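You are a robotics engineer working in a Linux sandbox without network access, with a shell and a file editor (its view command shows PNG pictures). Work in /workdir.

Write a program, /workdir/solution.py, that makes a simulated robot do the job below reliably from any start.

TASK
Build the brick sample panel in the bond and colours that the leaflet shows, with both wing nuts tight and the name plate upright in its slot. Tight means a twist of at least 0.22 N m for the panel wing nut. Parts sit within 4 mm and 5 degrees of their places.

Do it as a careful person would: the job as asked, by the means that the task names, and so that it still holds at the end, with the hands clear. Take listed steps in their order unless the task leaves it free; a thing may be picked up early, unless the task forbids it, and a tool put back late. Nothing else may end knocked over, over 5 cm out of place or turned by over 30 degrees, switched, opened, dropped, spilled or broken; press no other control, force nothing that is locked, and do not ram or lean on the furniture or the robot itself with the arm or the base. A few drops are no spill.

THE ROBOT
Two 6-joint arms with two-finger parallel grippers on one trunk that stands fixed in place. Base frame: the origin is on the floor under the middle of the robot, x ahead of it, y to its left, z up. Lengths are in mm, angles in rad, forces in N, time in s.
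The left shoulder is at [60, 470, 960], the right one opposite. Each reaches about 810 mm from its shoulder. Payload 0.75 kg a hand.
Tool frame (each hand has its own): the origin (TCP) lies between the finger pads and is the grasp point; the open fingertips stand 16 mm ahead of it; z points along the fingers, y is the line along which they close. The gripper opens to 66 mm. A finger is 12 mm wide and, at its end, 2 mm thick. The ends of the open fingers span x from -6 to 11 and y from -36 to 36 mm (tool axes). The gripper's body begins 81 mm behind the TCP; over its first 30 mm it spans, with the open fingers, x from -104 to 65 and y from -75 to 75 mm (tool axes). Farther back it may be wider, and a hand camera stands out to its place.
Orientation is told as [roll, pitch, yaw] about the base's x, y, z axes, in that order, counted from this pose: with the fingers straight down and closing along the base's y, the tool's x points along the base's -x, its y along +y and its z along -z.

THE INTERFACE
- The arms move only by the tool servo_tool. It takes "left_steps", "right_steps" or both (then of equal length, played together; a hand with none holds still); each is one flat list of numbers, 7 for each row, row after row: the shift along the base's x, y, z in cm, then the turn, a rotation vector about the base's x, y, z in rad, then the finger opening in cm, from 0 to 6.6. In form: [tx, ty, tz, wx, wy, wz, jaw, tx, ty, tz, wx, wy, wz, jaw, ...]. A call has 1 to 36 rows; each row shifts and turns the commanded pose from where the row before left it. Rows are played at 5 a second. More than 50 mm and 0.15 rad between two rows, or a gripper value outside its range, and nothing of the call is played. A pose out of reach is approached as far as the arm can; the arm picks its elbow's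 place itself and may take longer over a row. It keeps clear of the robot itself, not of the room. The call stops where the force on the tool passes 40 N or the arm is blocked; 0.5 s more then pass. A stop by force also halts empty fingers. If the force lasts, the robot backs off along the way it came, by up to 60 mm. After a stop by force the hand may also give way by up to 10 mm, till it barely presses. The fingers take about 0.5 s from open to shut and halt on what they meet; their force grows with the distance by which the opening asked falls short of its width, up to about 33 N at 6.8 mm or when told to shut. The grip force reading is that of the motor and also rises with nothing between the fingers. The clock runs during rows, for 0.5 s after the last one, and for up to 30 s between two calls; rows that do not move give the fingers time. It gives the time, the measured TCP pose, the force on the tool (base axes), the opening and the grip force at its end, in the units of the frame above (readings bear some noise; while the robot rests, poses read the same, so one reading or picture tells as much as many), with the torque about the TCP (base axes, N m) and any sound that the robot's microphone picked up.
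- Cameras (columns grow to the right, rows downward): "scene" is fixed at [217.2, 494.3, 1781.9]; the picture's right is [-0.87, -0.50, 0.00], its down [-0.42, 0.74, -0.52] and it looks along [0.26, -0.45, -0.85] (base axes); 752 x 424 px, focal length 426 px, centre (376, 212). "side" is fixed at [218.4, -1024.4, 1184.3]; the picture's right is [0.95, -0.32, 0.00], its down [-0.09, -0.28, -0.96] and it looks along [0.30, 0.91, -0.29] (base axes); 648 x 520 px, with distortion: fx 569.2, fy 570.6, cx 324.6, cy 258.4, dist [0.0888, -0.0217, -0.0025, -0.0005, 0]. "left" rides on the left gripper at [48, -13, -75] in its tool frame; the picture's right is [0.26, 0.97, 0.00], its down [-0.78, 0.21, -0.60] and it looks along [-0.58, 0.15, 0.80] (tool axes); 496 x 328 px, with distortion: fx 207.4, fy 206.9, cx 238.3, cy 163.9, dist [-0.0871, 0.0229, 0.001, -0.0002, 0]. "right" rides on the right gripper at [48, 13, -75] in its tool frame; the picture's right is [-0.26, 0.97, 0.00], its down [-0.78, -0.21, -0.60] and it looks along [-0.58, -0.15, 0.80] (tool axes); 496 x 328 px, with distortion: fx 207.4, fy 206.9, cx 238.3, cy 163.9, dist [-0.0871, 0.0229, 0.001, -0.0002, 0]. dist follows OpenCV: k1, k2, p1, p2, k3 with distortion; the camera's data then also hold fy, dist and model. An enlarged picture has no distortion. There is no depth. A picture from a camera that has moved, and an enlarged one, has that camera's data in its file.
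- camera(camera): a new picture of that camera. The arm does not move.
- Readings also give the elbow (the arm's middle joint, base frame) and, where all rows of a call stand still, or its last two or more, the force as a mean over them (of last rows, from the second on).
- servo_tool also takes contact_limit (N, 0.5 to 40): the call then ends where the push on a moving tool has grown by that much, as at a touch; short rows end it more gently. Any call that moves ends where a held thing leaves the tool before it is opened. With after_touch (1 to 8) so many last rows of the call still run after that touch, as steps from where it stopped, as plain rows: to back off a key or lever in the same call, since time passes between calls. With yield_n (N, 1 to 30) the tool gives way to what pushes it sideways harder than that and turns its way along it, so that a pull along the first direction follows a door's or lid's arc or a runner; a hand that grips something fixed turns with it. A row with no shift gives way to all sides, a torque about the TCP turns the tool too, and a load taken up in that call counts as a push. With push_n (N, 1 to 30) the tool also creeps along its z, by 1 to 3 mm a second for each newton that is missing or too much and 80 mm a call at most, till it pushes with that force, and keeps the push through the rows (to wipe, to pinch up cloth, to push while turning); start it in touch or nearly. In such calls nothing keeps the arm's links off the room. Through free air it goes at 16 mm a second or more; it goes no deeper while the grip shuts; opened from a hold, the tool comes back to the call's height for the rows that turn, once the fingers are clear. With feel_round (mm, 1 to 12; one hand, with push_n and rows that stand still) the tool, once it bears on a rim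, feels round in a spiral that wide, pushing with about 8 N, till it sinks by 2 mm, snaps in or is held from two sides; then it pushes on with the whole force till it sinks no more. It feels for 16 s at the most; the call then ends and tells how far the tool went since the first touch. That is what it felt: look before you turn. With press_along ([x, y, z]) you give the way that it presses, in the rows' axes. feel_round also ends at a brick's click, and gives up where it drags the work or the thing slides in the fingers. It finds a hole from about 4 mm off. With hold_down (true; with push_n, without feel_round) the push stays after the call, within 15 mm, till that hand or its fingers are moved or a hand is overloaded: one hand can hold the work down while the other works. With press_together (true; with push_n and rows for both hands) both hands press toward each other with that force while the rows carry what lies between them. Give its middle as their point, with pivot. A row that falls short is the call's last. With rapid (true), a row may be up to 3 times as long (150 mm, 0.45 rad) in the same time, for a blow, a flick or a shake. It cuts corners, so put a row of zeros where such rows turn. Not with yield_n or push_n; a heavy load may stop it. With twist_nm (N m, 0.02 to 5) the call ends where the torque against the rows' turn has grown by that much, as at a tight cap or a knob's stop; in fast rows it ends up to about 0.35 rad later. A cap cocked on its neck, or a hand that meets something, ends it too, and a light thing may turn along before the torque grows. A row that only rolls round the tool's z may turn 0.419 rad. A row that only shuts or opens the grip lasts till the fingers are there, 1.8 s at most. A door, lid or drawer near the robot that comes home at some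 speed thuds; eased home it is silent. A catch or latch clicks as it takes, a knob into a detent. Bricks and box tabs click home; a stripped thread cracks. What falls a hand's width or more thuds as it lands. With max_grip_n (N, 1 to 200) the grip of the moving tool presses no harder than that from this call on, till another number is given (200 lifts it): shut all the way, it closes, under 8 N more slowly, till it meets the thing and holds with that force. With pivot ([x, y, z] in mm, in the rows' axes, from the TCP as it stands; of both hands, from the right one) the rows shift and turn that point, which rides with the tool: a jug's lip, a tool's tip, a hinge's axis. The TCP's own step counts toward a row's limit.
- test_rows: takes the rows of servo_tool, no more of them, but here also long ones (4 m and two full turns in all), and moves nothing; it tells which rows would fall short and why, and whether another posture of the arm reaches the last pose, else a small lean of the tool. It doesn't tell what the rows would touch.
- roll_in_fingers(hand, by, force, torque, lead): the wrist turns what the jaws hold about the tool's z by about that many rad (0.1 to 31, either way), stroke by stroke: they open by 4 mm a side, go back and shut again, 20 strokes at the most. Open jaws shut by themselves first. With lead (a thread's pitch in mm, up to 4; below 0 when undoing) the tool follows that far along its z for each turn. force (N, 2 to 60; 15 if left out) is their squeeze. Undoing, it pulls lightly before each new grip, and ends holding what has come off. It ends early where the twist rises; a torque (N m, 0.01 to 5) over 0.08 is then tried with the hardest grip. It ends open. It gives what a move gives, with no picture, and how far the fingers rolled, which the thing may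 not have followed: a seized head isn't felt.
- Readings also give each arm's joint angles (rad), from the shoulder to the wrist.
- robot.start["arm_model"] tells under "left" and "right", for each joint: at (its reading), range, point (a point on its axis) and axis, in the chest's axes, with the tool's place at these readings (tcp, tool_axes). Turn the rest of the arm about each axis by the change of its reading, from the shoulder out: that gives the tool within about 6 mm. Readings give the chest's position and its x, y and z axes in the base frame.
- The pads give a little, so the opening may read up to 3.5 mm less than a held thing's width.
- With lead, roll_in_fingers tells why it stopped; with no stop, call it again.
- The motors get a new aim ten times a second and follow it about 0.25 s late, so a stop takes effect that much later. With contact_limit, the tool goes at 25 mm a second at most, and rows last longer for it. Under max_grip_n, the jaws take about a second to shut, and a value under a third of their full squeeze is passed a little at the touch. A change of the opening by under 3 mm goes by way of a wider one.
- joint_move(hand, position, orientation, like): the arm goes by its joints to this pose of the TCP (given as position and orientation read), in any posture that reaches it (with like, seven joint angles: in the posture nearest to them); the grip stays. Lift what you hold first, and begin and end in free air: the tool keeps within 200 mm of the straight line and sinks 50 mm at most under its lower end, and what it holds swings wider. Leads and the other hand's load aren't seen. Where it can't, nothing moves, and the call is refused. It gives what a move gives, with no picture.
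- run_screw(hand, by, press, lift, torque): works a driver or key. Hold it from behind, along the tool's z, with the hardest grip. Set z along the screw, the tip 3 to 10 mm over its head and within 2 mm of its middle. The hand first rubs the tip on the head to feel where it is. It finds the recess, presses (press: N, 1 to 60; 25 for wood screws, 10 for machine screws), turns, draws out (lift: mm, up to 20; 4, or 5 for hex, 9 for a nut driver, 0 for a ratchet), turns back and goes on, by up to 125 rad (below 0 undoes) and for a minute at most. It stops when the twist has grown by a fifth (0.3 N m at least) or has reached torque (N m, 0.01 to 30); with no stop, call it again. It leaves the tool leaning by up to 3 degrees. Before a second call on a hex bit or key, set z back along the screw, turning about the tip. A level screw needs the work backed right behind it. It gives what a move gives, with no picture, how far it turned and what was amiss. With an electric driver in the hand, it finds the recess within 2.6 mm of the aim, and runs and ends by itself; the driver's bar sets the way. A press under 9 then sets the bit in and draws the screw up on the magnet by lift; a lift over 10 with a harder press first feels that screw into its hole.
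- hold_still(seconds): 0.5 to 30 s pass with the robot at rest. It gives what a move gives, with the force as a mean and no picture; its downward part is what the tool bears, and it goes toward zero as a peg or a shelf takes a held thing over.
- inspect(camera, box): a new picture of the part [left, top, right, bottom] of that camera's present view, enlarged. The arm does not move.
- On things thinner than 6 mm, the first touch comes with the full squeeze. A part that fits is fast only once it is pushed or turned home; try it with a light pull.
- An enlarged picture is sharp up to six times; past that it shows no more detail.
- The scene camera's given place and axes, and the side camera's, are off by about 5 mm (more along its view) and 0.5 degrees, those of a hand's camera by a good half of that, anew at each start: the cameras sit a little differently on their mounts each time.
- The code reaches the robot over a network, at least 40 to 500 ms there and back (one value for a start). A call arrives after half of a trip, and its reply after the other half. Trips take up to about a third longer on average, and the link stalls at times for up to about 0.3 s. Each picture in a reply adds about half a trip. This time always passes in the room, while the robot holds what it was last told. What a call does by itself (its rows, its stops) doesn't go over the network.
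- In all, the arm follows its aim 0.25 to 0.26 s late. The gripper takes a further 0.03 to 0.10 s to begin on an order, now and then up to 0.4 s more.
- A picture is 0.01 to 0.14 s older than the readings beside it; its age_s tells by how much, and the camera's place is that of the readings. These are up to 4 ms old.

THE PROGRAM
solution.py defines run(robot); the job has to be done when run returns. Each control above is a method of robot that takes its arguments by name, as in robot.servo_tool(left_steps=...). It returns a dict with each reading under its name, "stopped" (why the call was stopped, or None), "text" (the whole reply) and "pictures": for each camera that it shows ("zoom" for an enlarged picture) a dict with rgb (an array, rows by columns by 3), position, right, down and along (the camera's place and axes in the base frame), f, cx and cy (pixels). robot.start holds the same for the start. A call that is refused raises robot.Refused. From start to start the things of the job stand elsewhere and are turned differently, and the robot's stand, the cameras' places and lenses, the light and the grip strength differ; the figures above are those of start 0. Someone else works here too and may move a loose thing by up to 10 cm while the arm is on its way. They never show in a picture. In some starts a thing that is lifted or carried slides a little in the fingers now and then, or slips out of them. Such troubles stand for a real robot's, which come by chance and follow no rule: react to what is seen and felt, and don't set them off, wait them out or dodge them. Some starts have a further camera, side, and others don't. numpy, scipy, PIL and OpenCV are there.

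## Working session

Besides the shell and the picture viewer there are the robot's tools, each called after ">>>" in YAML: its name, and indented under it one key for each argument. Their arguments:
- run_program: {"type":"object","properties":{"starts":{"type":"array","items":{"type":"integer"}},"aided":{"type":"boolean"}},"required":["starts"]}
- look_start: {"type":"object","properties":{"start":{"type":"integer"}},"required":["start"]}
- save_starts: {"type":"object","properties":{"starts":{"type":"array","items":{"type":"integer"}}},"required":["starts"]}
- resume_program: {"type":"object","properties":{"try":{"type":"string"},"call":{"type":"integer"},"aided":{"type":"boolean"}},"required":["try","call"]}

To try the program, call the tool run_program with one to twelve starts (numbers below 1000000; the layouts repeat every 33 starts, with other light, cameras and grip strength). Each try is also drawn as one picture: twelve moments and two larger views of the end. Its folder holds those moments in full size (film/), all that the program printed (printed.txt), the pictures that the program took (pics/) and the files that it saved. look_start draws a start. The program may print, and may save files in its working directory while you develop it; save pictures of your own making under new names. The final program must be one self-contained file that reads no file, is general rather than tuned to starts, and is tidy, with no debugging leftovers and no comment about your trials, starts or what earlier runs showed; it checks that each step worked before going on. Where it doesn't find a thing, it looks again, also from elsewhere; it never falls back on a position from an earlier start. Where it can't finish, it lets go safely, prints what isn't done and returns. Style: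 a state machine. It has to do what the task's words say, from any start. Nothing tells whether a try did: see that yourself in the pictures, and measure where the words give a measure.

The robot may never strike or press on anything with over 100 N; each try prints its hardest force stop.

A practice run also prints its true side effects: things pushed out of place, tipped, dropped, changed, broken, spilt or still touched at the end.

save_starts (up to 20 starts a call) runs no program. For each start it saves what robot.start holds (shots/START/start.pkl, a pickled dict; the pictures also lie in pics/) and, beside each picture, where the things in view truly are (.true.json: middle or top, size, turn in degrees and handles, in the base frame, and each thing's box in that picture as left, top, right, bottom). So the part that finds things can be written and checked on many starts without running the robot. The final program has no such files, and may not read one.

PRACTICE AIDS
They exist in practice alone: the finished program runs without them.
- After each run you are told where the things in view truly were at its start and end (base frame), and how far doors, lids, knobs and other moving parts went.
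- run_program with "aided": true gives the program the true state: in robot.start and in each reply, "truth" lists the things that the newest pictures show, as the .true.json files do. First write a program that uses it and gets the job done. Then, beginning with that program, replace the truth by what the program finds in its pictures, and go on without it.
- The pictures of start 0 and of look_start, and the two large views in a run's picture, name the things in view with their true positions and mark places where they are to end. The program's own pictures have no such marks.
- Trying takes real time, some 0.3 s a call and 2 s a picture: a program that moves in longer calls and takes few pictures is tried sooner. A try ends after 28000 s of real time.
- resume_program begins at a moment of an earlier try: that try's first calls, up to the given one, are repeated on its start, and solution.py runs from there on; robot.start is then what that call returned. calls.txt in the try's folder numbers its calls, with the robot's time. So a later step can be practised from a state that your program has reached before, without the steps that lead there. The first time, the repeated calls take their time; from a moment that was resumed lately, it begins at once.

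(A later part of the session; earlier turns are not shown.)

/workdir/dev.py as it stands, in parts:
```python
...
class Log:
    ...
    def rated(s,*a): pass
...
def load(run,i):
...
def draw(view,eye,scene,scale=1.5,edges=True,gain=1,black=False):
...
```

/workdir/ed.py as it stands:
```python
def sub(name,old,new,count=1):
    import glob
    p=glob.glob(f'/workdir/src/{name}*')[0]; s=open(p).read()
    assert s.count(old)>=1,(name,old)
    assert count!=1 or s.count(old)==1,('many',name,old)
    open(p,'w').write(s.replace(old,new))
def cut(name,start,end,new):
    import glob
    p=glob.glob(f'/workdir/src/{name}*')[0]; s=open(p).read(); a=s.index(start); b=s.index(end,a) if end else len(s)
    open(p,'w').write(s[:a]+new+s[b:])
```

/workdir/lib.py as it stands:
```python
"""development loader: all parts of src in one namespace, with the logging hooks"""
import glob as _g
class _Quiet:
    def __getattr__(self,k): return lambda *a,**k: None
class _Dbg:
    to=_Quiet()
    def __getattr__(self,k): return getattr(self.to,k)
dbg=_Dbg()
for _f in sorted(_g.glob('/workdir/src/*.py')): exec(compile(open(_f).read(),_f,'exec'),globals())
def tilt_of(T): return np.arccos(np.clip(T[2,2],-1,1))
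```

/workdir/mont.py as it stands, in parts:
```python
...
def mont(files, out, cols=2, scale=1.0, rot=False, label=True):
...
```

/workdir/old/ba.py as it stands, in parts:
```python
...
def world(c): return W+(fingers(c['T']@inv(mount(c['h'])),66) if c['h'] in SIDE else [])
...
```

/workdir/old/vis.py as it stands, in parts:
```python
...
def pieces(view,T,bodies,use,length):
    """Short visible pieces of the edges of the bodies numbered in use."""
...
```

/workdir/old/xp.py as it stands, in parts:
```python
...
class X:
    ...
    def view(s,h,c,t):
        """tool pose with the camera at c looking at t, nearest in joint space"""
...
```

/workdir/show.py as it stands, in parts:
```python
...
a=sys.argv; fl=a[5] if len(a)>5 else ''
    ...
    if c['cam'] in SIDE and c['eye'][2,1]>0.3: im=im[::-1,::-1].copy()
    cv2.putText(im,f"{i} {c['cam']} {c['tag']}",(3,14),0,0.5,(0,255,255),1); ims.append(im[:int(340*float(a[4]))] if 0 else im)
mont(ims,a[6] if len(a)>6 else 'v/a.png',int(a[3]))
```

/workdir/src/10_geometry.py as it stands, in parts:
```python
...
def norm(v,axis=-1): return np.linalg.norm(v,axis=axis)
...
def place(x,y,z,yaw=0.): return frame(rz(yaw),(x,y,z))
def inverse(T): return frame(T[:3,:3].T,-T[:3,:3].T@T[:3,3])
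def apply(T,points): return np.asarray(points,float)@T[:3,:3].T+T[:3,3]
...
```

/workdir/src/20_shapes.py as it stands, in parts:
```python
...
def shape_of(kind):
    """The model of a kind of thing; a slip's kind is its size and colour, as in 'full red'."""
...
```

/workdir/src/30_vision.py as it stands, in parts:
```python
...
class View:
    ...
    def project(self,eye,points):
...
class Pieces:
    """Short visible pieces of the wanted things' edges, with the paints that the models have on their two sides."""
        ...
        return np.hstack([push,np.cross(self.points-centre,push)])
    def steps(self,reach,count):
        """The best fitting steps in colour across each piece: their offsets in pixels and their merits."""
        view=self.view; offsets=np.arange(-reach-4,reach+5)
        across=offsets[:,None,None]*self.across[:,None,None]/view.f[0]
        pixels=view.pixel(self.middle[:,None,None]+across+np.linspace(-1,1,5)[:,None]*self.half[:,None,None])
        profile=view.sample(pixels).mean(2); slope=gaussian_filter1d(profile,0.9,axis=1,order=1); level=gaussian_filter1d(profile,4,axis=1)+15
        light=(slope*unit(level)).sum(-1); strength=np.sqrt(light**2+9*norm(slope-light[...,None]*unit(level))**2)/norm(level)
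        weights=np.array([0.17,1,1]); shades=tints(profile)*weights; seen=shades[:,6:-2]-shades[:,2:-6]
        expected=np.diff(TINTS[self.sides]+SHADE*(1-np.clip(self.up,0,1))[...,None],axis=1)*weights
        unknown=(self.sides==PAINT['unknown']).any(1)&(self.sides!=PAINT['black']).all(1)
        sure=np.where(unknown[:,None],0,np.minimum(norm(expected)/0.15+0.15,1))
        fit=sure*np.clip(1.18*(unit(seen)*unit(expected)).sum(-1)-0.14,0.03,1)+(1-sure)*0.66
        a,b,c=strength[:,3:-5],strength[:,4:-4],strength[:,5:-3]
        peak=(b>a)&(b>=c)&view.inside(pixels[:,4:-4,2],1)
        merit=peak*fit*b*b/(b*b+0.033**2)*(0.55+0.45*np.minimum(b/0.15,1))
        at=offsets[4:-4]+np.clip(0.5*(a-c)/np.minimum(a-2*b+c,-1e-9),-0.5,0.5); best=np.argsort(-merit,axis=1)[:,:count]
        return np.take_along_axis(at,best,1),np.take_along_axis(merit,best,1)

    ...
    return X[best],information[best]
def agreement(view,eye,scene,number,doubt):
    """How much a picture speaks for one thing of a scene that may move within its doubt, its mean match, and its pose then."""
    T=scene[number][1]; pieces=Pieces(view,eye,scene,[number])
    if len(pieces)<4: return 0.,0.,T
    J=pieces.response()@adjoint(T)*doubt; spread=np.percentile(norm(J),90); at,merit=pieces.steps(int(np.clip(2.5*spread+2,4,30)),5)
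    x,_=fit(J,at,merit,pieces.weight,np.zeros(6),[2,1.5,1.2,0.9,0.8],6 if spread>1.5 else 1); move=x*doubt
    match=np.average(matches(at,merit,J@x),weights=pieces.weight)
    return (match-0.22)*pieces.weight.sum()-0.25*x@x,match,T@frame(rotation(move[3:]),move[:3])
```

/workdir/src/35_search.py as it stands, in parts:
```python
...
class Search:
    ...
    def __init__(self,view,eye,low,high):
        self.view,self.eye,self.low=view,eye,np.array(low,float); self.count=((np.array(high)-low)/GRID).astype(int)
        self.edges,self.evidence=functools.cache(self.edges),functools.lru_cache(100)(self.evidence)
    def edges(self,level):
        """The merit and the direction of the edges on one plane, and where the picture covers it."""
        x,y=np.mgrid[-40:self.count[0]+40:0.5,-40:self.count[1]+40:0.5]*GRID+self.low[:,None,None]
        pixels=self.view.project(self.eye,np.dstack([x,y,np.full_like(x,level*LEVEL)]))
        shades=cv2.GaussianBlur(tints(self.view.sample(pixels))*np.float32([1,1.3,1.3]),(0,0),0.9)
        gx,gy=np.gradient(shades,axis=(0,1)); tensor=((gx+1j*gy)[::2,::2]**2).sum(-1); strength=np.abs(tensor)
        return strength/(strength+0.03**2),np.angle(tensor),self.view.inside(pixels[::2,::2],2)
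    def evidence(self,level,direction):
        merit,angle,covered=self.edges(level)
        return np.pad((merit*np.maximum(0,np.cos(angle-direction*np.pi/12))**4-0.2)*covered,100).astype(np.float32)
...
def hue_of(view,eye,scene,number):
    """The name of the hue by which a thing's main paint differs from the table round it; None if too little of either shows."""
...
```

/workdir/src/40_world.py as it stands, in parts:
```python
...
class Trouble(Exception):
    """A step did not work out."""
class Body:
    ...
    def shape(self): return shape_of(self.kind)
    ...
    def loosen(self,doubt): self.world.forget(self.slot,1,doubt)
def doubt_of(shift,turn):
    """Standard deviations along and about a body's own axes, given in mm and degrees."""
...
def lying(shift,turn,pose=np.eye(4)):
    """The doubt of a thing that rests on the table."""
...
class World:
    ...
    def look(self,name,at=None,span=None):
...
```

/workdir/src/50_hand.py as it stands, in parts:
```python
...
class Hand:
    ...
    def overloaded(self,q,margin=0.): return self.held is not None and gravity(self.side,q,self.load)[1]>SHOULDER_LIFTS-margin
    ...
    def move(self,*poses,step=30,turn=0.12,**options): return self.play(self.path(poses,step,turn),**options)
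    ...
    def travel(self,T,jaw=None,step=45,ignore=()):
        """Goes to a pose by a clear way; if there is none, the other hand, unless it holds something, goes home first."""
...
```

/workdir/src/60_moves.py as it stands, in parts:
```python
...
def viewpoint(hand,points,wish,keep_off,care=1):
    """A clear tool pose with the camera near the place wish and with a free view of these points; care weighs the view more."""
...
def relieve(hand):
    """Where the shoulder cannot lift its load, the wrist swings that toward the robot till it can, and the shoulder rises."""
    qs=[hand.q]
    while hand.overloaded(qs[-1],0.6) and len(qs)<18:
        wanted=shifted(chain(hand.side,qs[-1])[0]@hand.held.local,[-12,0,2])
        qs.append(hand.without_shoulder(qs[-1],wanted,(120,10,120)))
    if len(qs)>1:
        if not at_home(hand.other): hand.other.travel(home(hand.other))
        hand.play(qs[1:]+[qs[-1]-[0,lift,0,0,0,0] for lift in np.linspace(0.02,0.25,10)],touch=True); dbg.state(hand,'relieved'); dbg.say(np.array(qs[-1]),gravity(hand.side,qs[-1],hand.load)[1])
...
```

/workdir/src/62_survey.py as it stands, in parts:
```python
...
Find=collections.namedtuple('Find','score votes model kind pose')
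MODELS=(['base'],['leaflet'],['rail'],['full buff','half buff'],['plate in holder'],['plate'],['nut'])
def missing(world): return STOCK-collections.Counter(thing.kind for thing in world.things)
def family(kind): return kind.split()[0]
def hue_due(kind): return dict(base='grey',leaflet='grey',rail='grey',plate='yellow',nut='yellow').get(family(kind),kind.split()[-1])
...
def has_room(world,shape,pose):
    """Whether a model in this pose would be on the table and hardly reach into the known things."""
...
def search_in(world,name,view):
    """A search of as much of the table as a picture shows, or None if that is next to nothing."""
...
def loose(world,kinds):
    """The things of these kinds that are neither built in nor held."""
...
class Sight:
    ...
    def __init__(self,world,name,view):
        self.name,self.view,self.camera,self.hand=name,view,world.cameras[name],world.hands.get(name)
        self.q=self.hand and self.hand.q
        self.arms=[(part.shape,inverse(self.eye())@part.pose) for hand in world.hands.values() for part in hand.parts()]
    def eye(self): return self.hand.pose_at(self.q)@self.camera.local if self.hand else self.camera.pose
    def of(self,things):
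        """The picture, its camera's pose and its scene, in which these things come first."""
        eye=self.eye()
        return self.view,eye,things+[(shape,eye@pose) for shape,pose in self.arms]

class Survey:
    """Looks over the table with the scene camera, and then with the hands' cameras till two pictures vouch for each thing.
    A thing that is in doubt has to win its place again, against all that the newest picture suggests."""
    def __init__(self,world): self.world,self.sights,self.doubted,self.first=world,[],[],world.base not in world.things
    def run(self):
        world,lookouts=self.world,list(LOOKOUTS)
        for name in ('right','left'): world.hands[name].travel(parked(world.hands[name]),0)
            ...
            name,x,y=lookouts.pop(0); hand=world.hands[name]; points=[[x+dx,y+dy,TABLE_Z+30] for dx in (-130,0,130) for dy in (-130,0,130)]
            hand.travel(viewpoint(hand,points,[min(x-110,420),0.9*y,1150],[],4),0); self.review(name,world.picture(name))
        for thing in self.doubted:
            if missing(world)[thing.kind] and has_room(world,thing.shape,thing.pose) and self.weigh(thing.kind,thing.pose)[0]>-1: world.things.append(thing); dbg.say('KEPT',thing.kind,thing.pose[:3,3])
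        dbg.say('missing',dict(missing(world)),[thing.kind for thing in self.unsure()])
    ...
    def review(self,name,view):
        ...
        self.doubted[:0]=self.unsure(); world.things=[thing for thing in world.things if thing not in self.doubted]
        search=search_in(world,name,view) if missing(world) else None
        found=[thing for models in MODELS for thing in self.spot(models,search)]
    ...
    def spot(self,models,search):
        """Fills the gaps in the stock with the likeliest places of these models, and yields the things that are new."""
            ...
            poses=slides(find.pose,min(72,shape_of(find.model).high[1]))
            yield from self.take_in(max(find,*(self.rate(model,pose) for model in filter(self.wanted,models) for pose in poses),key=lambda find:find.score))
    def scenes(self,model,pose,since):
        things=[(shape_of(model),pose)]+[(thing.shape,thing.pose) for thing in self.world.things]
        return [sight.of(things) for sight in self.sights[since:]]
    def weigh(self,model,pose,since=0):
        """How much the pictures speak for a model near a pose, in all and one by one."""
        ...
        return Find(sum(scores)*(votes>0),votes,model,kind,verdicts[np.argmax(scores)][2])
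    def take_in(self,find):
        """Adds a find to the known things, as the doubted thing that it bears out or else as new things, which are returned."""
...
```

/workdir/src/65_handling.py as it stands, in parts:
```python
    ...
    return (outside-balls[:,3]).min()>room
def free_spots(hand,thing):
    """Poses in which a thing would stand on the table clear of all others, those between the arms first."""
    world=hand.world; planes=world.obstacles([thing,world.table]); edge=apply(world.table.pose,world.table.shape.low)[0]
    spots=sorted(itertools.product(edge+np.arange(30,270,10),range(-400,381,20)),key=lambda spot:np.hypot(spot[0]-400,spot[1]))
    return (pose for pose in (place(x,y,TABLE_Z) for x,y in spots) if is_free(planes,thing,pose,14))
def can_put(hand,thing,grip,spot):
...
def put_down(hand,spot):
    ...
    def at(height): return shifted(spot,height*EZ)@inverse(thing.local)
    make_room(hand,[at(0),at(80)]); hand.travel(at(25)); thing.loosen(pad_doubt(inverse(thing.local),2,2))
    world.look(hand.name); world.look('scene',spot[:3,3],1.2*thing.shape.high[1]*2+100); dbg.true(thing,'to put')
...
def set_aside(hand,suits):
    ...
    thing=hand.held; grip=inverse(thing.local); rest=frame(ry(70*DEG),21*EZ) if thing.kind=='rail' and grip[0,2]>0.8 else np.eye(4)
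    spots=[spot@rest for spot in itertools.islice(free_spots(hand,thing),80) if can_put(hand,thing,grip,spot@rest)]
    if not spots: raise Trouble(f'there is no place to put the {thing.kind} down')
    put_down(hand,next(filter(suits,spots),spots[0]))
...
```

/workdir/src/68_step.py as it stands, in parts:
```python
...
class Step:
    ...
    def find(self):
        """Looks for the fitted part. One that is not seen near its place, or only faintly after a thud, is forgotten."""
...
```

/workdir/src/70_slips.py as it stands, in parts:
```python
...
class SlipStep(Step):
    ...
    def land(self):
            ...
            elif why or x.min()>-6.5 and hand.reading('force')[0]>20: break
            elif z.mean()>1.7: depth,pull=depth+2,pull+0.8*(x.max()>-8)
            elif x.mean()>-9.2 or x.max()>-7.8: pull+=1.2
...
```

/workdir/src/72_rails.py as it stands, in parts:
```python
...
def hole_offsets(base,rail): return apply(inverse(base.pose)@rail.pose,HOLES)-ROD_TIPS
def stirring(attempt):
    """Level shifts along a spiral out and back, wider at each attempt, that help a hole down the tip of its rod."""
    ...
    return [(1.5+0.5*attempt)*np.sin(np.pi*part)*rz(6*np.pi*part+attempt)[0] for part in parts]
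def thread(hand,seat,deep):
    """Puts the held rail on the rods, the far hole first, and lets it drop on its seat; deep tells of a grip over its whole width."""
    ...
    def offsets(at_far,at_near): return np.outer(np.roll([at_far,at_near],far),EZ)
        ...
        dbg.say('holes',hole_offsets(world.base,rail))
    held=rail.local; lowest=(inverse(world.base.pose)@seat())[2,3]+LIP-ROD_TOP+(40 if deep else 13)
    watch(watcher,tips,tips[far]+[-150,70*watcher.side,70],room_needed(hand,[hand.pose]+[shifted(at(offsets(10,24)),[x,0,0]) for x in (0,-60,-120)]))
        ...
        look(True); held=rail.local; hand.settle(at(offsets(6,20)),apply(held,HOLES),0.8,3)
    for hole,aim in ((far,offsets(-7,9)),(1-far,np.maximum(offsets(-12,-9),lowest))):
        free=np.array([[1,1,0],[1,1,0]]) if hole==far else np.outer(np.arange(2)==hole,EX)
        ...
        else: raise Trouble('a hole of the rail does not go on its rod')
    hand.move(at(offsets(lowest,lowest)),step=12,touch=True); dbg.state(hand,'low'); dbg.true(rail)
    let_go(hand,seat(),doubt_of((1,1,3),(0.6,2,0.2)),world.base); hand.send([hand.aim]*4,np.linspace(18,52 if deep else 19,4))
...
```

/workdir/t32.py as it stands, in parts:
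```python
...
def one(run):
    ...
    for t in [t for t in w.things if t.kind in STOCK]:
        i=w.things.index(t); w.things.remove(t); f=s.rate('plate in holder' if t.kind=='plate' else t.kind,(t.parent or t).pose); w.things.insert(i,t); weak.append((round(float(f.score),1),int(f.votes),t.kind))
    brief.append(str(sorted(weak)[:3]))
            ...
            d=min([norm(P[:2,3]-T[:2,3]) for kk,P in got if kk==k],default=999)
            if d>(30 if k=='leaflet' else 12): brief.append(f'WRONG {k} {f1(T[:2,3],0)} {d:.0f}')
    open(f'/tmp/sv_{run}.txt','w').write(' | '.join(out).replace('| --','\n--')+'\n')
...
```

```bash
cd /workdir && kill -- -$(cat /tmp/bash_jobs.1000/77cd0fe6d530/pid); python3 - <<'E'
from ed import *
sub('35',"        self.edges,self.evidence=functools.cache(self.edges),functools.lru_cache(100)(self.evidence)\n","    @functools.lru_cache(80)\n")
sub('35',"    def evidence(","    @functools.lru_cache(100)\n    def evidence(")
sub('35',"return strength/(strength+0.03**2),np.angle(tensor),","return np.float32(strength/(strength+0.03**2)),np.float32(np.angle(tensor)),")
E
(python3 t32.py 057_start136 057_start137 057_start138 057_start14 056_start11 056_start103 > o1.txt 2>&1 &) ; sed -n 176,252p runs/056_start103/log.txt | grep -E " look |holes" | cut -c1-150
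```

```text
#130 247s look 39 left q0.57 n120 x1.2 hand[0.1 0.1 1.6][-0.1 -0.2 0.0] rail[0.6 -1.0 -1.4][-0.2 0.3 -0.3] m0.63
#131 247s look 40 scene q0.50 n229 x2.3 rail[1.9 -0.0 0.1][0.0 -0.0 0.5] m0.51
#131 247s holes [1.9 2.6 24.5 3.5 2.8 37.4]
#135 251s look 41 left q0.59 n113 x0.8 hand[-0.5 -0.6 0.4][-0.1 0.0 -0.0] rail[-0.1 0.1 -1.3][-0.0 0.2 0.0] m0.65
#136 251s look 42 scene q0.47 n230 x1.9 rail[0.4 -0.3 1.0][0.0 -0.2 -0.1] m0.48
#136 251s holes [1.2 -0.4 7.2 0.4 -0.1 21.5]
#141 256s look 43 left q0.58 n120 x1.2 hand[0.1 0.2 0.0][-0.0 0.0 0.1] rail[-0.1 0.5 -0.6][0.3 -0.1 -0.1] m0.63
#141 256s holes [2.4 -1.6 -6.6 -0.2 -1.4 6.6]
#143 258s look 44 left q0.54 n117 x1.3 hand[0.1 0.3 0.0][0.0 -0.0 0.0] rail[0.5 -0.6 0.9][-0.8 -0.3 -0.2] m0.61
#144 258s look 45 scene q0.44 n239 x1.5 rail[-0.5 -0.1 -0.6][0.0 -0.0 -0.2] m0.46
#144 258s holes [2.5 -0.4 -15.4 -1.5 -0.1 -0.2]
#146 264s look 46 left q0.55 n119 x1.6 hand[-0.0 -0.0 -0.2][0.0 0.0 -0.0] rail[-0.1 0.2 0.6][-0.7 -0.6 0.0] m0.62
#147 264s look 47 scene q0.45 n241 x0.6 rail[0.2 0.0 -0.1][0.1 -0.0 0.0] m0.47
#147 264s holes [3.3 -0.6 -14.4 1.3 -0.4 -0.0]
#149 270s look 48 left q0.57 n109 x1.7 hand[0.1 0.2 0.3][0.0 -0.1 0.0] rail[0.1 -0.6 0.1][-0.4 -0.4 0.1] m0.67
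#150 270s look 49 scene q0.43 n240 x0.6 rail[-0.1 -0.0 -0.2][0.0 -0.0 -0.0] m0.45
#150 270s holes [3.4 -0.4 -22.2 1.2 0.1 0.0]
#152 276s look 50 left q0.57 n101 x1.8 hand[0.0 -0.0 -0.0][-0.0 -0.0 0.0] rail[-0.5 0.4 -0.0][-0.3 -0.6 0.2] m0.68
#153 276s look 51 scene q0.44 n241 x0.7 rail[-0.1 0.1 -0.4][0.1 0.0 0.1] m0.47
#153 276s holes [2.2 -1.7 -26.9 -1.5 -0.8 0.0]
#155 282s look 52 left q0.57 n109 x1.2 hand[-0.1 -0.1 0.0][-0.0 0.0 0.0] rail[-0.1 0.6 -0.6][0.3 -0.0 -0.1] m0.66
#156 282s look 53 scene q0.43 n236 x1.5 rail[0.1 -0.4 0.5][-0.2 -0.2 -0.3] m0.43
#156 282s holes [1.4 -0.8 -20.1 -3.1 -0.3 -0.5]
#158 287s look 54 left q0.58 n114 x1.1 hand[-0.1 -0.1 -0.4][0.0 0.0 -0.0] rail[0.2 -0.3 0.6][0.3 -0.5 -0.0] m0.64
#159 287s look 55 scene q0.45 n237 x0.7 rail[-0.0 -0.0 -0.3][0.1 -0.1 -0.0] m0.48
#159 287s holes [1.8 -0.7 -12.9 -1.4 -0.5 -0.5]
#165 295s look 56 left q0.54 n136 x1.5 hand[0.5 -0.5 1.6][-0.2 -0.3 0.2] rail[-0.4 0.3 -1.1][0.0 -0.1 0.1] m0.62
#166 295s look 57 scene q0.53 n228 x1.0 rail[1.3 -0.2 -0.4][0.1 -0.3 0.1] m0.55
#166 295s holes [0.8 0.4 31.5 1.0 0.5 40.8]
#170 299s look 58 left q0.58 n159 x0.9 hand[0.0 -0.0 -0.0][0.0 -0.0 0.0] rail[-0.2 0.1 0.1][-0.0 -0.2 0.1] m0.66
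#171 299s look 59 scene q0.48 n227 x0.7 rail[-0.1 0.0 -0.3][0.1 0.0 0.0] m0.47
#171 299s holes [1.4 -1.5 6.3 -0.5 -1.2 22.8]
#176 305s look 60 left q0.57 n169 x0.9 hand[-0.0 0.0 -0.4][0.0 0.0 0.0] rail[-0.2 0.4 0.4][0.5 -0.2 -0.0] m0.66
#176 305s holes [2.2 -1.6 -5.5 0.2 -1.4 5.9]
#178 306s look 61 left q0.55 n167 x1.1 hand[0.0 0.1 -0.2][0.0 0.0 0.0] rail[-0.0 0.1 -0.0][-0.8 -0.2 0.0] m0.66
#179 306s look 62 scene q0.44 n232 x1.0 rail[-0.4 -0.1 -0.0][-0.1 0.1 -0.1] m0.42
#179 306s holes [1.7 -1.5 -16.9 -1.9 -1.2 -0.1]
#181 312s look 63 left q0.57 n171 x0.7 hand[-0.0 0.0 -0.0][0.0 -0.0 0.0] rail[0.2 -0.1 -0.2][-0.0 -0.2 -0.1] m0.65
#182 312s look 64 scene q0.44 n231 x1.6 rail[0.1 -0.4 -0.0][-0.1 -0.2 -0.3] m0.43
#182 312s holes [2.9 -0.3 -6.6 -0.5 -0.2 0.0]
#184 319s look 65 left q0.55 n167 x1.1 hand[0.0 0.1 -0.0][-0.0 -0.0 0.0] rail[0.1 -0.2 -0.3][-0.7 -0.1 -0.0] m0.65
#185 319s look 66 scene q0.43 n233 x1.2 rail[0.2 -0.2 0.2][-0.1 -0.1 -0.1] m0.41
#185 319s holes [2.8 -0.9 -18.6 -0.5 -0.5 0.2]
#187 324s look 67 left q0.55 n166 x0.8 hand[-0.0 0.0 -0.0][0.0 0.0 0.0] rail[-0.1 0.2 -0.2][-0.2 -0.1 -0.0] m0.65
#188 324s look 68 scene q0.45 n232 x0.8 rail[-0.1 -0.1 -0.2][0.0 -0.0 -0.1] m0.47
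#188 324s holes [1.3 -1.3 -24.9 -1.7 -0.6 0.1]
#190 330s look 69 left q0.56 n168 x0.9 hand[-0.0 -0.1 0.3][-0.0 -0.0 0.0] rail[-0.2 0.5 -0.0][0.0 0.1 -0.1] m0.64
#191 330s look 70 scene q0.44 n231 x0.8 rail[0.1 -0.2 0.2][-0.1 -0.1 -0.1] m0.43
#191 330s holes [1.7 -1.0 -21.3 -1.5 -0.4 -0.2]
#193 336s look 71 left q0.55 n168 x1.7 hand[-0.0 0.0 -0.0][0.0 0.0 0.0] rail[-0.0 -0.4 0.6][1.5 -0.3 0.1] m0.65
#194 336s look 72 scene q0.41 n231 x1.5 rail[0.4 0.0 0.2][-0.0 -0.0 0.1] m0.37
#194 336s holes [2.6 -1.0 -13.8 1.7 -1.0 -12.2]
#198 346s look 73 left q0.46 n183 x1.1 hand[-0.8 -0.3 -0.3][0.1 0.1 -0.1]
#199 346s look 74 right q0.56 n260 x1.8 hand[-0.6 0.6 -1.3][-0.2 0.3 0.2]
```

```bash
cd /workdir && cat > t40.py <<'E'
"""crops around the rod tips: t40.py run idxs"""
import sys
from dev import *
from mont import mont
ims=[]
for i in eval(sys.argv[2]):
    c=load(sys.argv[1],i); v=c['view']; sc=[(shape_of(k),T) for k,T in c['scene']]; B=[T for k,T in c['scene'] if k=='base'][0]
    tips=apply(B,ROD_TIPS); px=v.project(c['eye'],tips); j=np.argmin(norm(px-v.size/2)); r=32*v.f[0]/norm(tips[j]-c['eye'][:3,3]); s=140/r
    for e in (0,1):
        im=np.pad(draw(v,c['eye'],sc,s,e),((140,140),(140,140),(0,0))); x,y=((px[j]+0.5)*s).astype(int); im=im[y:y+280,x:x+280].copy(); cv2.putText(im,f"{i} {c['cam']}",(3,14),0,0.5,(0,255,255),1); ims.append(im)
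mont(ims,'v/a.png',6)
E
python3 t40.py 056_start103 "[41,42,43,44,45,47,49,51,53,55,64,72]"; python3 show.py 056_start103 "[44,45]" 2 1.5 e v/b.png
```

```text
(no output)
```

View /workdir/v/a.png

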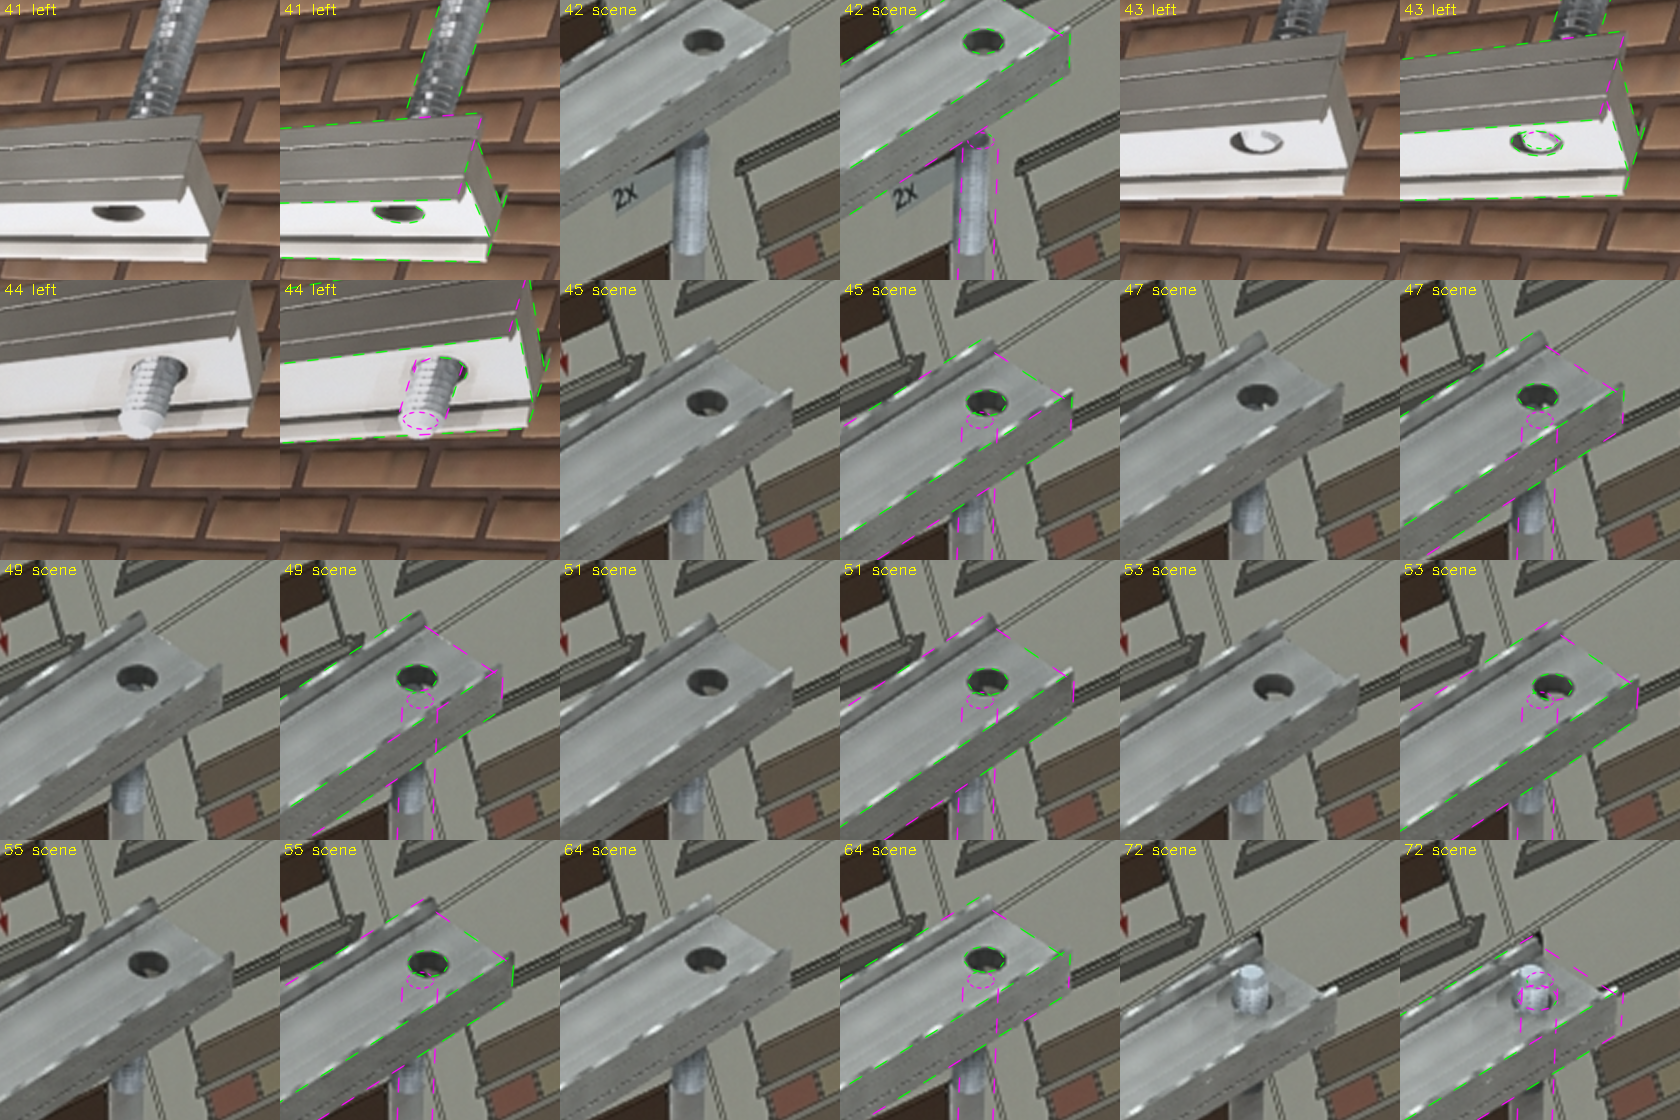

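View /workdir/v/b.png

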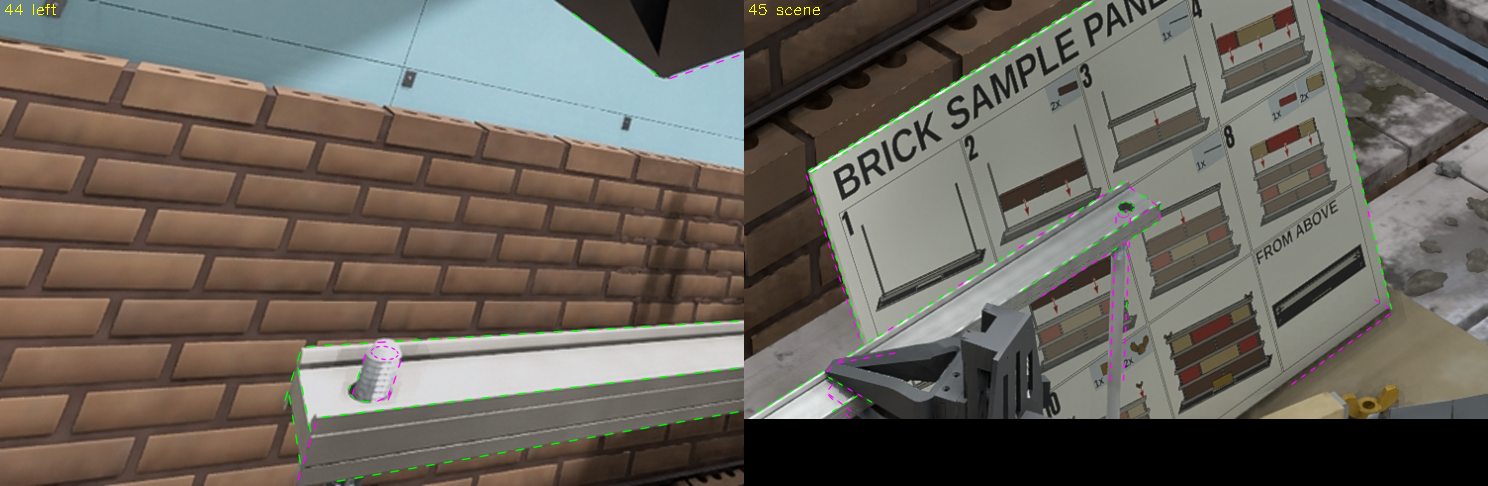

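```bash
cd /workdir && python3 - <<'E'
from ed import *
sub('72','def thread(','''def swaying(attempt):
    """Shifts to both sides and back, wider at each attempt, that pass the second hole slowly over the tip of its rod."""
    parts=np.linspace(0,1,29)[1:] if attempt else []
    return [min(3.5+attempt,7)*np.sin(np.pi*(2*part+attempt))*EX for part in parts]
def thread(''')
cut('72',"    for hole,aim in ((far","    hand.move(at(offsets(lowest,lowest))",'''    aim=offsets(-7,9)
    for attempt in range(6):
        seen=feel(aim,stirring(attempt),False)[far]
        if seen[2]<-3.5: break
        aim-=seen*[0.5,0.5,0]+(aim[:,2].mean()>max(lowest,-12))*offsets(2,4)
    else: raise Trouble('the first hole of the rail does not go on its rod')
    aim=np.maximum(offsets(-12,-9),lowest)
    for attempt in range(6):
        seen=feel(aim,[np.outer(np.arange(2)!=far,shift) for shift in swaying(attempt)],True)
        if seen[:,2].max()<-3.5: break
        aim[1-far,0]-=0.3*seen[1-far,0]; aim[:,2]=np.maximum(aim[:,2]-np.clip(4+seen[far,2]/3,-3,3),lowest-2)
    else: raise Trouble('the second hole of the rail does not go on its rod')
''')
sub('72',"    held=rail.local; lowest=","""    def feel(aim,shifts,both):
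        hand.move(*(at(aim+shift) for shift in (0,*shifts)),step=4,turn=0.02,touch=True)
        rail.loosen(doubt_of(0.3,(1,0.4,0.2))); look(both)
        return hole_offsets(world.base,rail)
    held=rail.local; lowest=""")
sub('70',"elif z.mean()>1.7: depth","elif z.mean()>min(0.1+0.4*depth,3): depth")
sub('60',"    if len(qs)>1:\n        if not at_home","    if len(qs)>1 and not hand.overloaded(qs[-1]):\n        if not at_home")
sub('65',"def free_spots(hand,thing):","def free_spots(hand,thing,yaw=0.):")
sub('65',"(place(x,y,TABLE_Z) for x,y in spots)","(place(x,y,TABLE_Z,yaw) for x,y in spots)")
sub('65',"itertools.product(edge+np.arange(30,270,10),range(-400,381,20))","itertools.product(edge+np.arange(30+thing.shape.high[1]*abs(np.sin(yaw)),270,10),range(-400,381,20))")
cut('65',"    spots=[spot@rest for spot in itertools.islice(free_spots(hand,thing),80)","    if not spots: raise","""    spots=(spot@rest for yaw in (0,0.5,-0.5,1,-1,1.5,-1.5) for spot in free_spots(hand,thing,yaw))
    spots=list(itertools.islice((spot for spot in spots if can_put(hand,thing,grip,spot)),60))
""")
sub('65',"hand.travel(at(25)); thing.loosen","hand.travel(at(25),step=25); thing.loosen")
E
cat o1.txt; grep -h "holes" runs/05[3-6]*/log.txt | awk '{gsub(/[][]/,""); if ($9<-3.5) print $6,$9}' | tr '\n' ';'
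```

```text
-19.5 -13.0;-19.1 -15.8;-25.8 -15.7;-11.5 -6.8;-12.2 -9.8;-15.0 -9.1;-13.0 -10.7;-12.0 -5.4;-13.3 -7.5;-13.4 -11.4;-13.3 -9.7;-4.7 -8.5;-13.8 -6.7;-13.8 -12.2;-10.9 -7.2;-10.3 -4.7;-7.5 -5.3;-17.3 -13.2;-14.2 -8.3;-14.7 -9.1;-12.5 -8.5;-9.4 -5.1;-14.6 -11.4;-14.9 -8.2;-13.5 -11.5;-9.8 -8.8;
```

```bash
cd /workdir && sleep 300; cat o1.txt; ps aux | grep t32 | awk '{print $6/1000}'
```

```text
057_start136 missing {} [] | 61s n=202 | [(9.6, 1, 'leaflet'), (12.1, 2, 'half buff'), (13.1, 3, 'nut')] | WRONG full brown [520 -415] 65
057_start137 missing {} ['leaflet'] | 62s n=190 | [(10.3, 3, 'nut'), (14.2, 2, 'half buff'), (16.7, 4, 'plate')]
057_start138 missing {} [] | 56s n=196 | [(10.9, 2, 'half buff'), (12.5, 3, 'nut'), (14.9, 3, 'half buff')] | WRONG leaflet [655 -300] 40
057_start140 missing {} ['half buff'] | 57s n=190 | [(5.0, 1, 'half buff'), (12.6, 3, 'nut'), (15.0, 3, 'half buff')]
057_start141 missing {} [] | 57s n=190 | [(9.9, 3, 'nut'), (12.8, 2, 'half buff'), (13.3, 3, 'plate')] | WRONG leaflet [655 -300] 50
057_start142 missing {} [] | 56s n=190 | [(13.6, 3, 'half buff'), (15.7, 3, 'nut'), (19.9, 3, 'nut')]
057_start143 missing {} ['leaflet'] | 70s n=190 | [(9.6, 2, 'nut'), (12.2, 2, 'half buff'), (13.1, 3, 'half buff')]
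056_start111 missing {} ['half buff'] | 54s n=190 | [(6.8, 1, 'half buff'), (11.7, 2, 'nut'), (12.0, 2, 'half buff')] | WRONG leaflet [655 -300] 33
056_start115 missing {} [] | 57s n=190 | [(11.6, 4, 'half buff'), (11.8, 3, 'half buff'), (19.9, 2, 'full brown')] | WRONG leaflet [655 -350] 39
056_start103 missing {} ['leaflet', 'half buff'] | 57s n=190 | [(4.1, 1, 'half buff'), (8.1, 2, 'half buff'), (9.9, 2, 'nut')]
2.676
```

```bash
cd /workdir && sed -i "s/if d>(30 if k=='leaflet' else 12)/if d>(80 if k=='leaflet' else 12)/" t32.py; grep -o "\-\- [a-z]*\|[a-zA-Z]* full brown \[5.. -[^|]*\|[a-zA-Z]* half buff[^|]*" /tmp/sv_057_start136.txt | tr '\n' '|'; python3 show.py 057_start136 "[2,5,6,7,8]" 3 1.1 "" v/a.png
```

```text
-- scene|found full brown [517 -417] -0.02 15.6 1 |found half buff [578 -386] -1.8 10.1 1 |found half buff [647 -397] -12.9 8.2 1 |-- left|again full brown [515 -419] -0.16 15.0 1 |again half buff [577 -388] -2.0 10.2 1 |again half buff [645 -400] -13.0 8.2 1 |-- left|again half buff [577 -388] -2.0 10.2 1 |again half buff [645 -400] -13.1 8.2 1 |-- right|again half buff [578 -388] -2.0 10.2 1 |again half buff [646 -400] -13.0 8.2 1 |-- right|again half buff [578 -388] -2.0 12.3 2 |again half buff [646 -400] -13.0 8.2 1 |-- right|again half buff [647 -400] -13.0 12.0 2 |-- left|grep: warning: stray \ before -
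```

View /workdir/v/a.png

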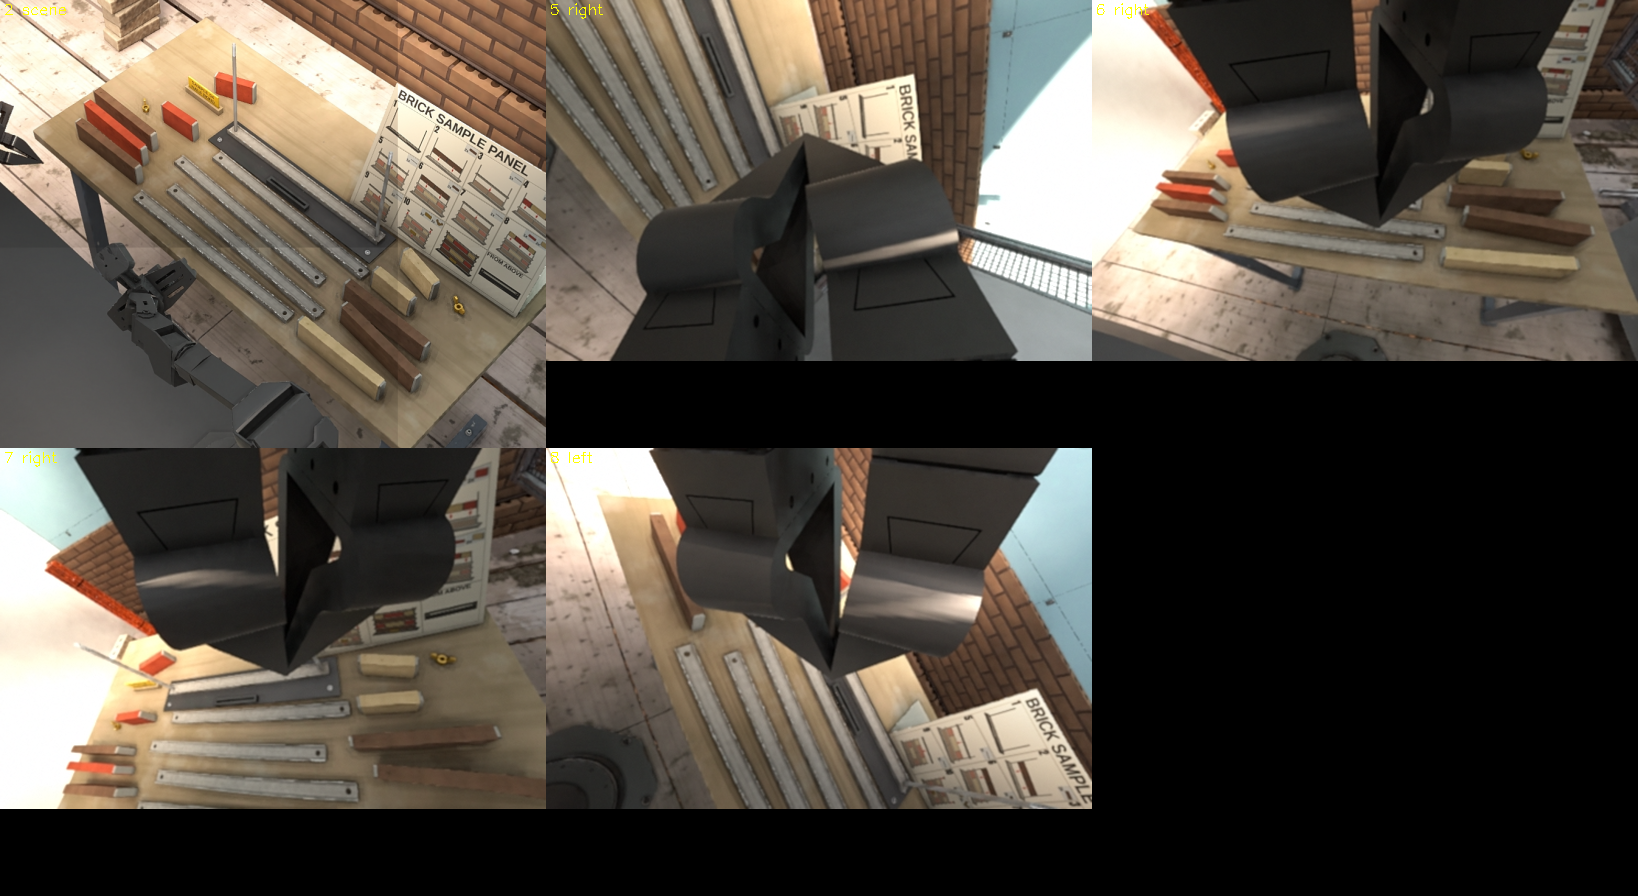

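```bash
cd /workdir && cat /tmp/sv_057_start136.txt
```

```text
-- scene | found base [667 -61] 0.04 95.4 1 | found leaflet [708 -377] 2.1 30.1 1 | found rail [451 -90] -1.1 38.6 1 | found rail [395 -53] 1.3 36.9 1 | found rail [585 -93] -0.95 36.5 1 | found rail [513 -42] -2.0 33.3 1 | found full red [464 324] -0.19 20.6 1 | found full brown [464 -446] -6.2 16.7 1 | found full buff [394 -409] 1.2 16.1 1 | found full brown [418 293] 1.3 22.6 1 | found full brown [517 -417] -0.02 15.6 1 | found full brown [505 340] 0.23 14.0 1 | found half red [588 246] 3.7 13.1 1 | found half buff [578 -386] -1.8 10.1 1 | found half red [751 233] 22.6 9.9 1 | found half buff [647 -397] -12.9 8.2 1 | found plate [686 273] 0.6 9.0 1 | found nut [651 -495] -25.4 9.8 1 | found nut [572 350] -35.2 6.2 1 
-- left | again base [666 -64] -0.1 108.5 2 | again rail [584 -95] -1.1 43.4 2 | again rail [450 -91] -1.2 40.9 2 | again rail [512 -43] -2.2 40.2 2 | again rail [395 -54] 1.2 37.1 1 | again full red [465 324] -0.33 37.4 2 | again full brown [418 292] 1.2 36.3 2 | again full brown [506 338] 0.07 23.7 2 | again half red [588 244] 3.6 19.8 2 | again full brown [462 -448] -6.3 16.9 1 | again full buff [393 -411] 1.1 16.5 1 | again full brown [515 -419] -0.16 15.0 1 | again half red [751 231] 22.4 13.9 2 | again half buff [577 -388] -2.0 10.2 1 | again half buff [645 -400] -13.0 8.2 1 | again plate [687 270] 0.45 10.9 2 | again nut [649 -498] -25.5 9.7 1 | again nut [572 348] -34.2 9.5 2 
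-- left | again rail [395 -55] 1.1 37.2 1 | found full brown [486 331] -0.48 21.5 3 | again full brown [462 -449] -6.4 16.9 1 | again full buff [393 -411] 1.0 16.5 1 | again half buff [577 -388] -2.0 10.2 1 | again half buff [645 -400] -13.1 8.2 1 | again nut [649 -499] -25.5 9.8 1 
-- right | found leaflet [383 -165] 0.93 5.2 1 | again full brown [463 -448] -6.3 15.2 1 | again half buff [578 -388] -2.0 10.2 1 | again half buff [646 -400] -13.0 8.2 1 | again nut [650 -498] -25.5 9.8 1 
-- right | doubtful leaflet [382 -166] 0.15 | again rail [395 -54] 1.1 87.3 3 | again full brown [463 -448] -6.4 30.0 2 | again full buff [394 -410] 1.0 25.8 2 | again half buff [578 -388] -2.0 12.3 2 | again half buff [646 -400] -13.0 8.2 1 | again nut [650 -498] -25.5 16.0 2 
-- right | again leaflet [709 -379] 1.9 42.5 2 | again half buff [647 -400] -13.0 12.0 2 
-- left | missing {} [] | 61s n=202
```

```bash
cd /workdir && python3 - <<'E'
from ed import *
sub('30',"    def steps(self,reach,count):",'''    def lie_on(self,others):
        """Which of the pieces lie on one of the others."""
        apart=(others.middle[None]-self.middle[:,None])*self.view.f[0]; aside=(apart*self.across[:,None]).sum(2)
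        return ((np.abs(aside)<2)&((apart**2).sum(2)<81)&(np.abs(self.across@others.across.T)>0.97)).any(1)
    def steps(self,reach,count):''')
sub('30','''def agreement(view,eye,scene,number,doubt):
    """How much a picture speaks for one thing of a scene that may move within its doubt, its mean match, and its pose then."""
''','''def agreement(view,eye,scene,number,doubt,taken=None):
    """How much a picture speaks for one thing of a scene that may move within its doubt, its mean match, and its pose then.
    Edges that are taken by other things hardly count."""
''')
sub('30',"    if len(pieces)<4: return 0.,0.,T\n","    if len(pieces)<4: return 0.,0.,T\n    if taken: pieces.weight[pieces.lie_on(taken)]*=0.1\n")
cut('62','    def of(self,things):','\nclass Survey','''    def stage(self,things):
        """Takes note of the camera's pose, of the scene and of the edges of these things, as they are known now."""
        self.eye=self.viewpoint(); self.scene=[(thing.shape,thing.pose) for thing in things]+[(shape,self.eye@pose) for shape,pose in self.arms]
        self.taken=Pieces(self.view,self.eye,self.scene,range(len(self.scene)))
    def hue(self,shape,pose): return hue_of(self.view,self.eye,[(shape,pose)]+self.scene,0)
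    def verdict(self,shape,pose): return agreement(self.view,self.eye,[(shape,pose)]+self.scene,0,lying(2.5,120/shape.high[1],pose),self.taken)
''')
sub('62',"inverse(self.eye())@part.pose","inverse(self.viewpoint())@part.pose"); sub('62',"    def eye(self):","    def viewpoint(self):")
cut('62','    def scenes(','    def take_in(','''    def stage(self):
        for sight in self.sights: sight.stage(self.world.things)
    def rate(self,model,pose,since=0):
        """The missing thing that a model near a pose would be; a picture speaks for a part only if it shows the right hue."""
        if not has_room(self.world,shape_of(model),pose): return Find(0,0,model,None,pose)
        sights=self.sights[since:]; hues=[hue_due(model) if model in LARGE else sight.hue(shape_of(model),pose) for sight in sights]
        kinds=[kind for kind in missing(self.world) if family(kind)==family(model) and hue_due(kind) in hues]
        if not kinds: return Find(0,0,model,None,pose)
        kind=max(kinds,key=lambda kind:hues.count(hue_due(kind))); verdicts=[sight.verdict(shape_of(kind if ' ' in kind else model),pose) for sight in sights]
        scores=[score if hue==hue_due(kind) else min(score,0) for (score,_,_),hue in zip(verdicts,hues)]
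        votes=sum(score>1.5 and match>0.3 for score,(_,match,_) in zip(scores,verdicts)); dbg.rated(kind,pose,verdicts,hues)
        return Find(sum(scores)*(votes>0)-8*(model in LARGE),votes,model,kind,verdicts[np.argmax(scores)][2])
''')
sub('62',"MODELS=(","LARGE=('base','leaflet')\nMODELS=(")
sub('62',"for pose in poses),key=lambda find:find.score))\n","for pose in poses),key=lambda find:find.score))\n            self.stage()\n")
sub('62',"        search=search_in(","        self.stage(); search=search_in(")
sub('62',"and self.weigh(thing.kind,thing.pose)[0]>-1:","and sum(sight.verdict(thing.shape,thing.pose)[0] for sight in self.sights)>-1:")
sub('62',"            hand.travel(viewpoint(","            for thing in loose(world,STOCK)*(self.first and not lookouts): thing.votes=0\n            hand.travel(viewpoint(")
s=open('t32.py').read()
s=s.replace("w.things.remove(t); f=","w.things.remove(t); s.stage(); f=")
open('t32.py','w').write(s)
E
python3 t32.py 057_start106 057_start136; cat /tmp/sv_057_start106.txt; grep -o "found [^|]*" /tmp/sv_057_start136.txt | tail -n +19
```

```text
057_start106 missing {} [] | 92s n=202 | [(8.3, 2, 'half buff'), (8.9, 2, 'nut'), (10.4, 2, 'half buff')]
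057_start136 missing {} [] | 99s n=190 | [(9.4, 3, 'plate'), (12.0, 2, 'half buff'), (12.6, 2, 'nut')]
-- scene | found leaflet [647 -306] -3.6 16.8 1 | found rail [353 -2] -0.16 29.0 1 | found full brown [336 350] 8.1 21.4 1 | found full red [428 328] -3.1 12.3 1 | found full buff [334 -412] 1.1 9.0 1 | found full brown [414 -421] -7.5 6.1 1 | found full brown [776 540] -91.0 5.7 1 | found half red [588 291] -5.6 3.5 1 | found plate [629 316] 1.2 6.1 1 | found nut [562 443] -12.3 5.7 1 
-- left | found base [617 -13] 0.2 22.0 2 | again leaflet [649 -303] -3.6 17.4 1 | again rail [356 2] -0.29 28.9 1 | found rail [515 -3] 0.08 7.9 1 | again full red [432 334] -3.3 32.7 2 | again full brown [340 356] 8.1 29.5 2 | found full brown [481 362] -1.8 18.8 2 | again full buff [337 -409] 0.71 9.1 1 | found half red [537 301] 1.6 10.3 2 | again half red [593 297] -5.5 7.8 2 | again full brown [416 -418] -7.6 6.1 1 | again plate [633 321] 1.0 8.8 2 | again nut [567 449] -12.9 8.8 2 
-- left | again leaflet [650 -303] -3.7 17.1 1 | again rail [357 3] -0.31 28.7 1 | again rail [516 -3] 0.05 24.1 2 | again full buff [337 -408] 0.68 9.1 1 | again full brown [417 -417] -7.7 6.1 1 
-- right | again leaflet [649 -302] -3.7 24.9 2 | found rail [456 -23] 0.07 54.4 3 | again rail [357 4] -0.32 51.2 2 | found rail [405 -5] -0.38 55.2 3 | again full buff [337 -407] 0.64 9.2 1 | again full brown [416 -416] -7.7 6.1 1 
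-- right | found full brown [479 -386] -4.1 14.7 2 | again full brown [418 -415] -7.7 20.8 2 | again full buff [339 -405] 0.33 18.9 2 | found half buff [582 -336] -0.58 4.3 1 | found half buff [538 -314] 1.6 5.2 1 | found nut [531 -421] -8.5 9.2 2 
-- right | again half buff [585 -334] -0.67 8.7 2 | again half buff [540 -312] 1.3 8.9 2 
-- left | again leaflet [651 -298] -3.6 57.6 5 | again rail [518 5] 0.09 102.4 5 | again rail [359 8] -0.2 83.0 4 | again rail [460 -19] 0.2 98.4 6 | again rail [409 -1] -0.21 78.6 5 | again full red [435 341] -3.4 65.5 4 | again full brown [343 362] 8.1 55.3 4 | found full brown [484 350] -1.6 45.5 4 | again half red [540 307] 1.9 24.7 4 | again full brown [480 -384] -4.5 22.4 3 | again full brown [419 -413] -7.6 25.8 3 | again half red [596 303] -6.4 14.9 3 | again half buff [585 -333] -0.63 9.3 2 | again full buff [340 -402] 0.03 19.2 2 | again half buff [540 -311] 1.4 8.8 2 | again plate [636 327] 0.53 14.2 3 | again nut [532 -419] -6.6 15.2 3 | again nut [569 455] -12.7 8.9 2 | missing {} [] | 92s n=202
found nut [572 350] -35.2 6.2 1 
```

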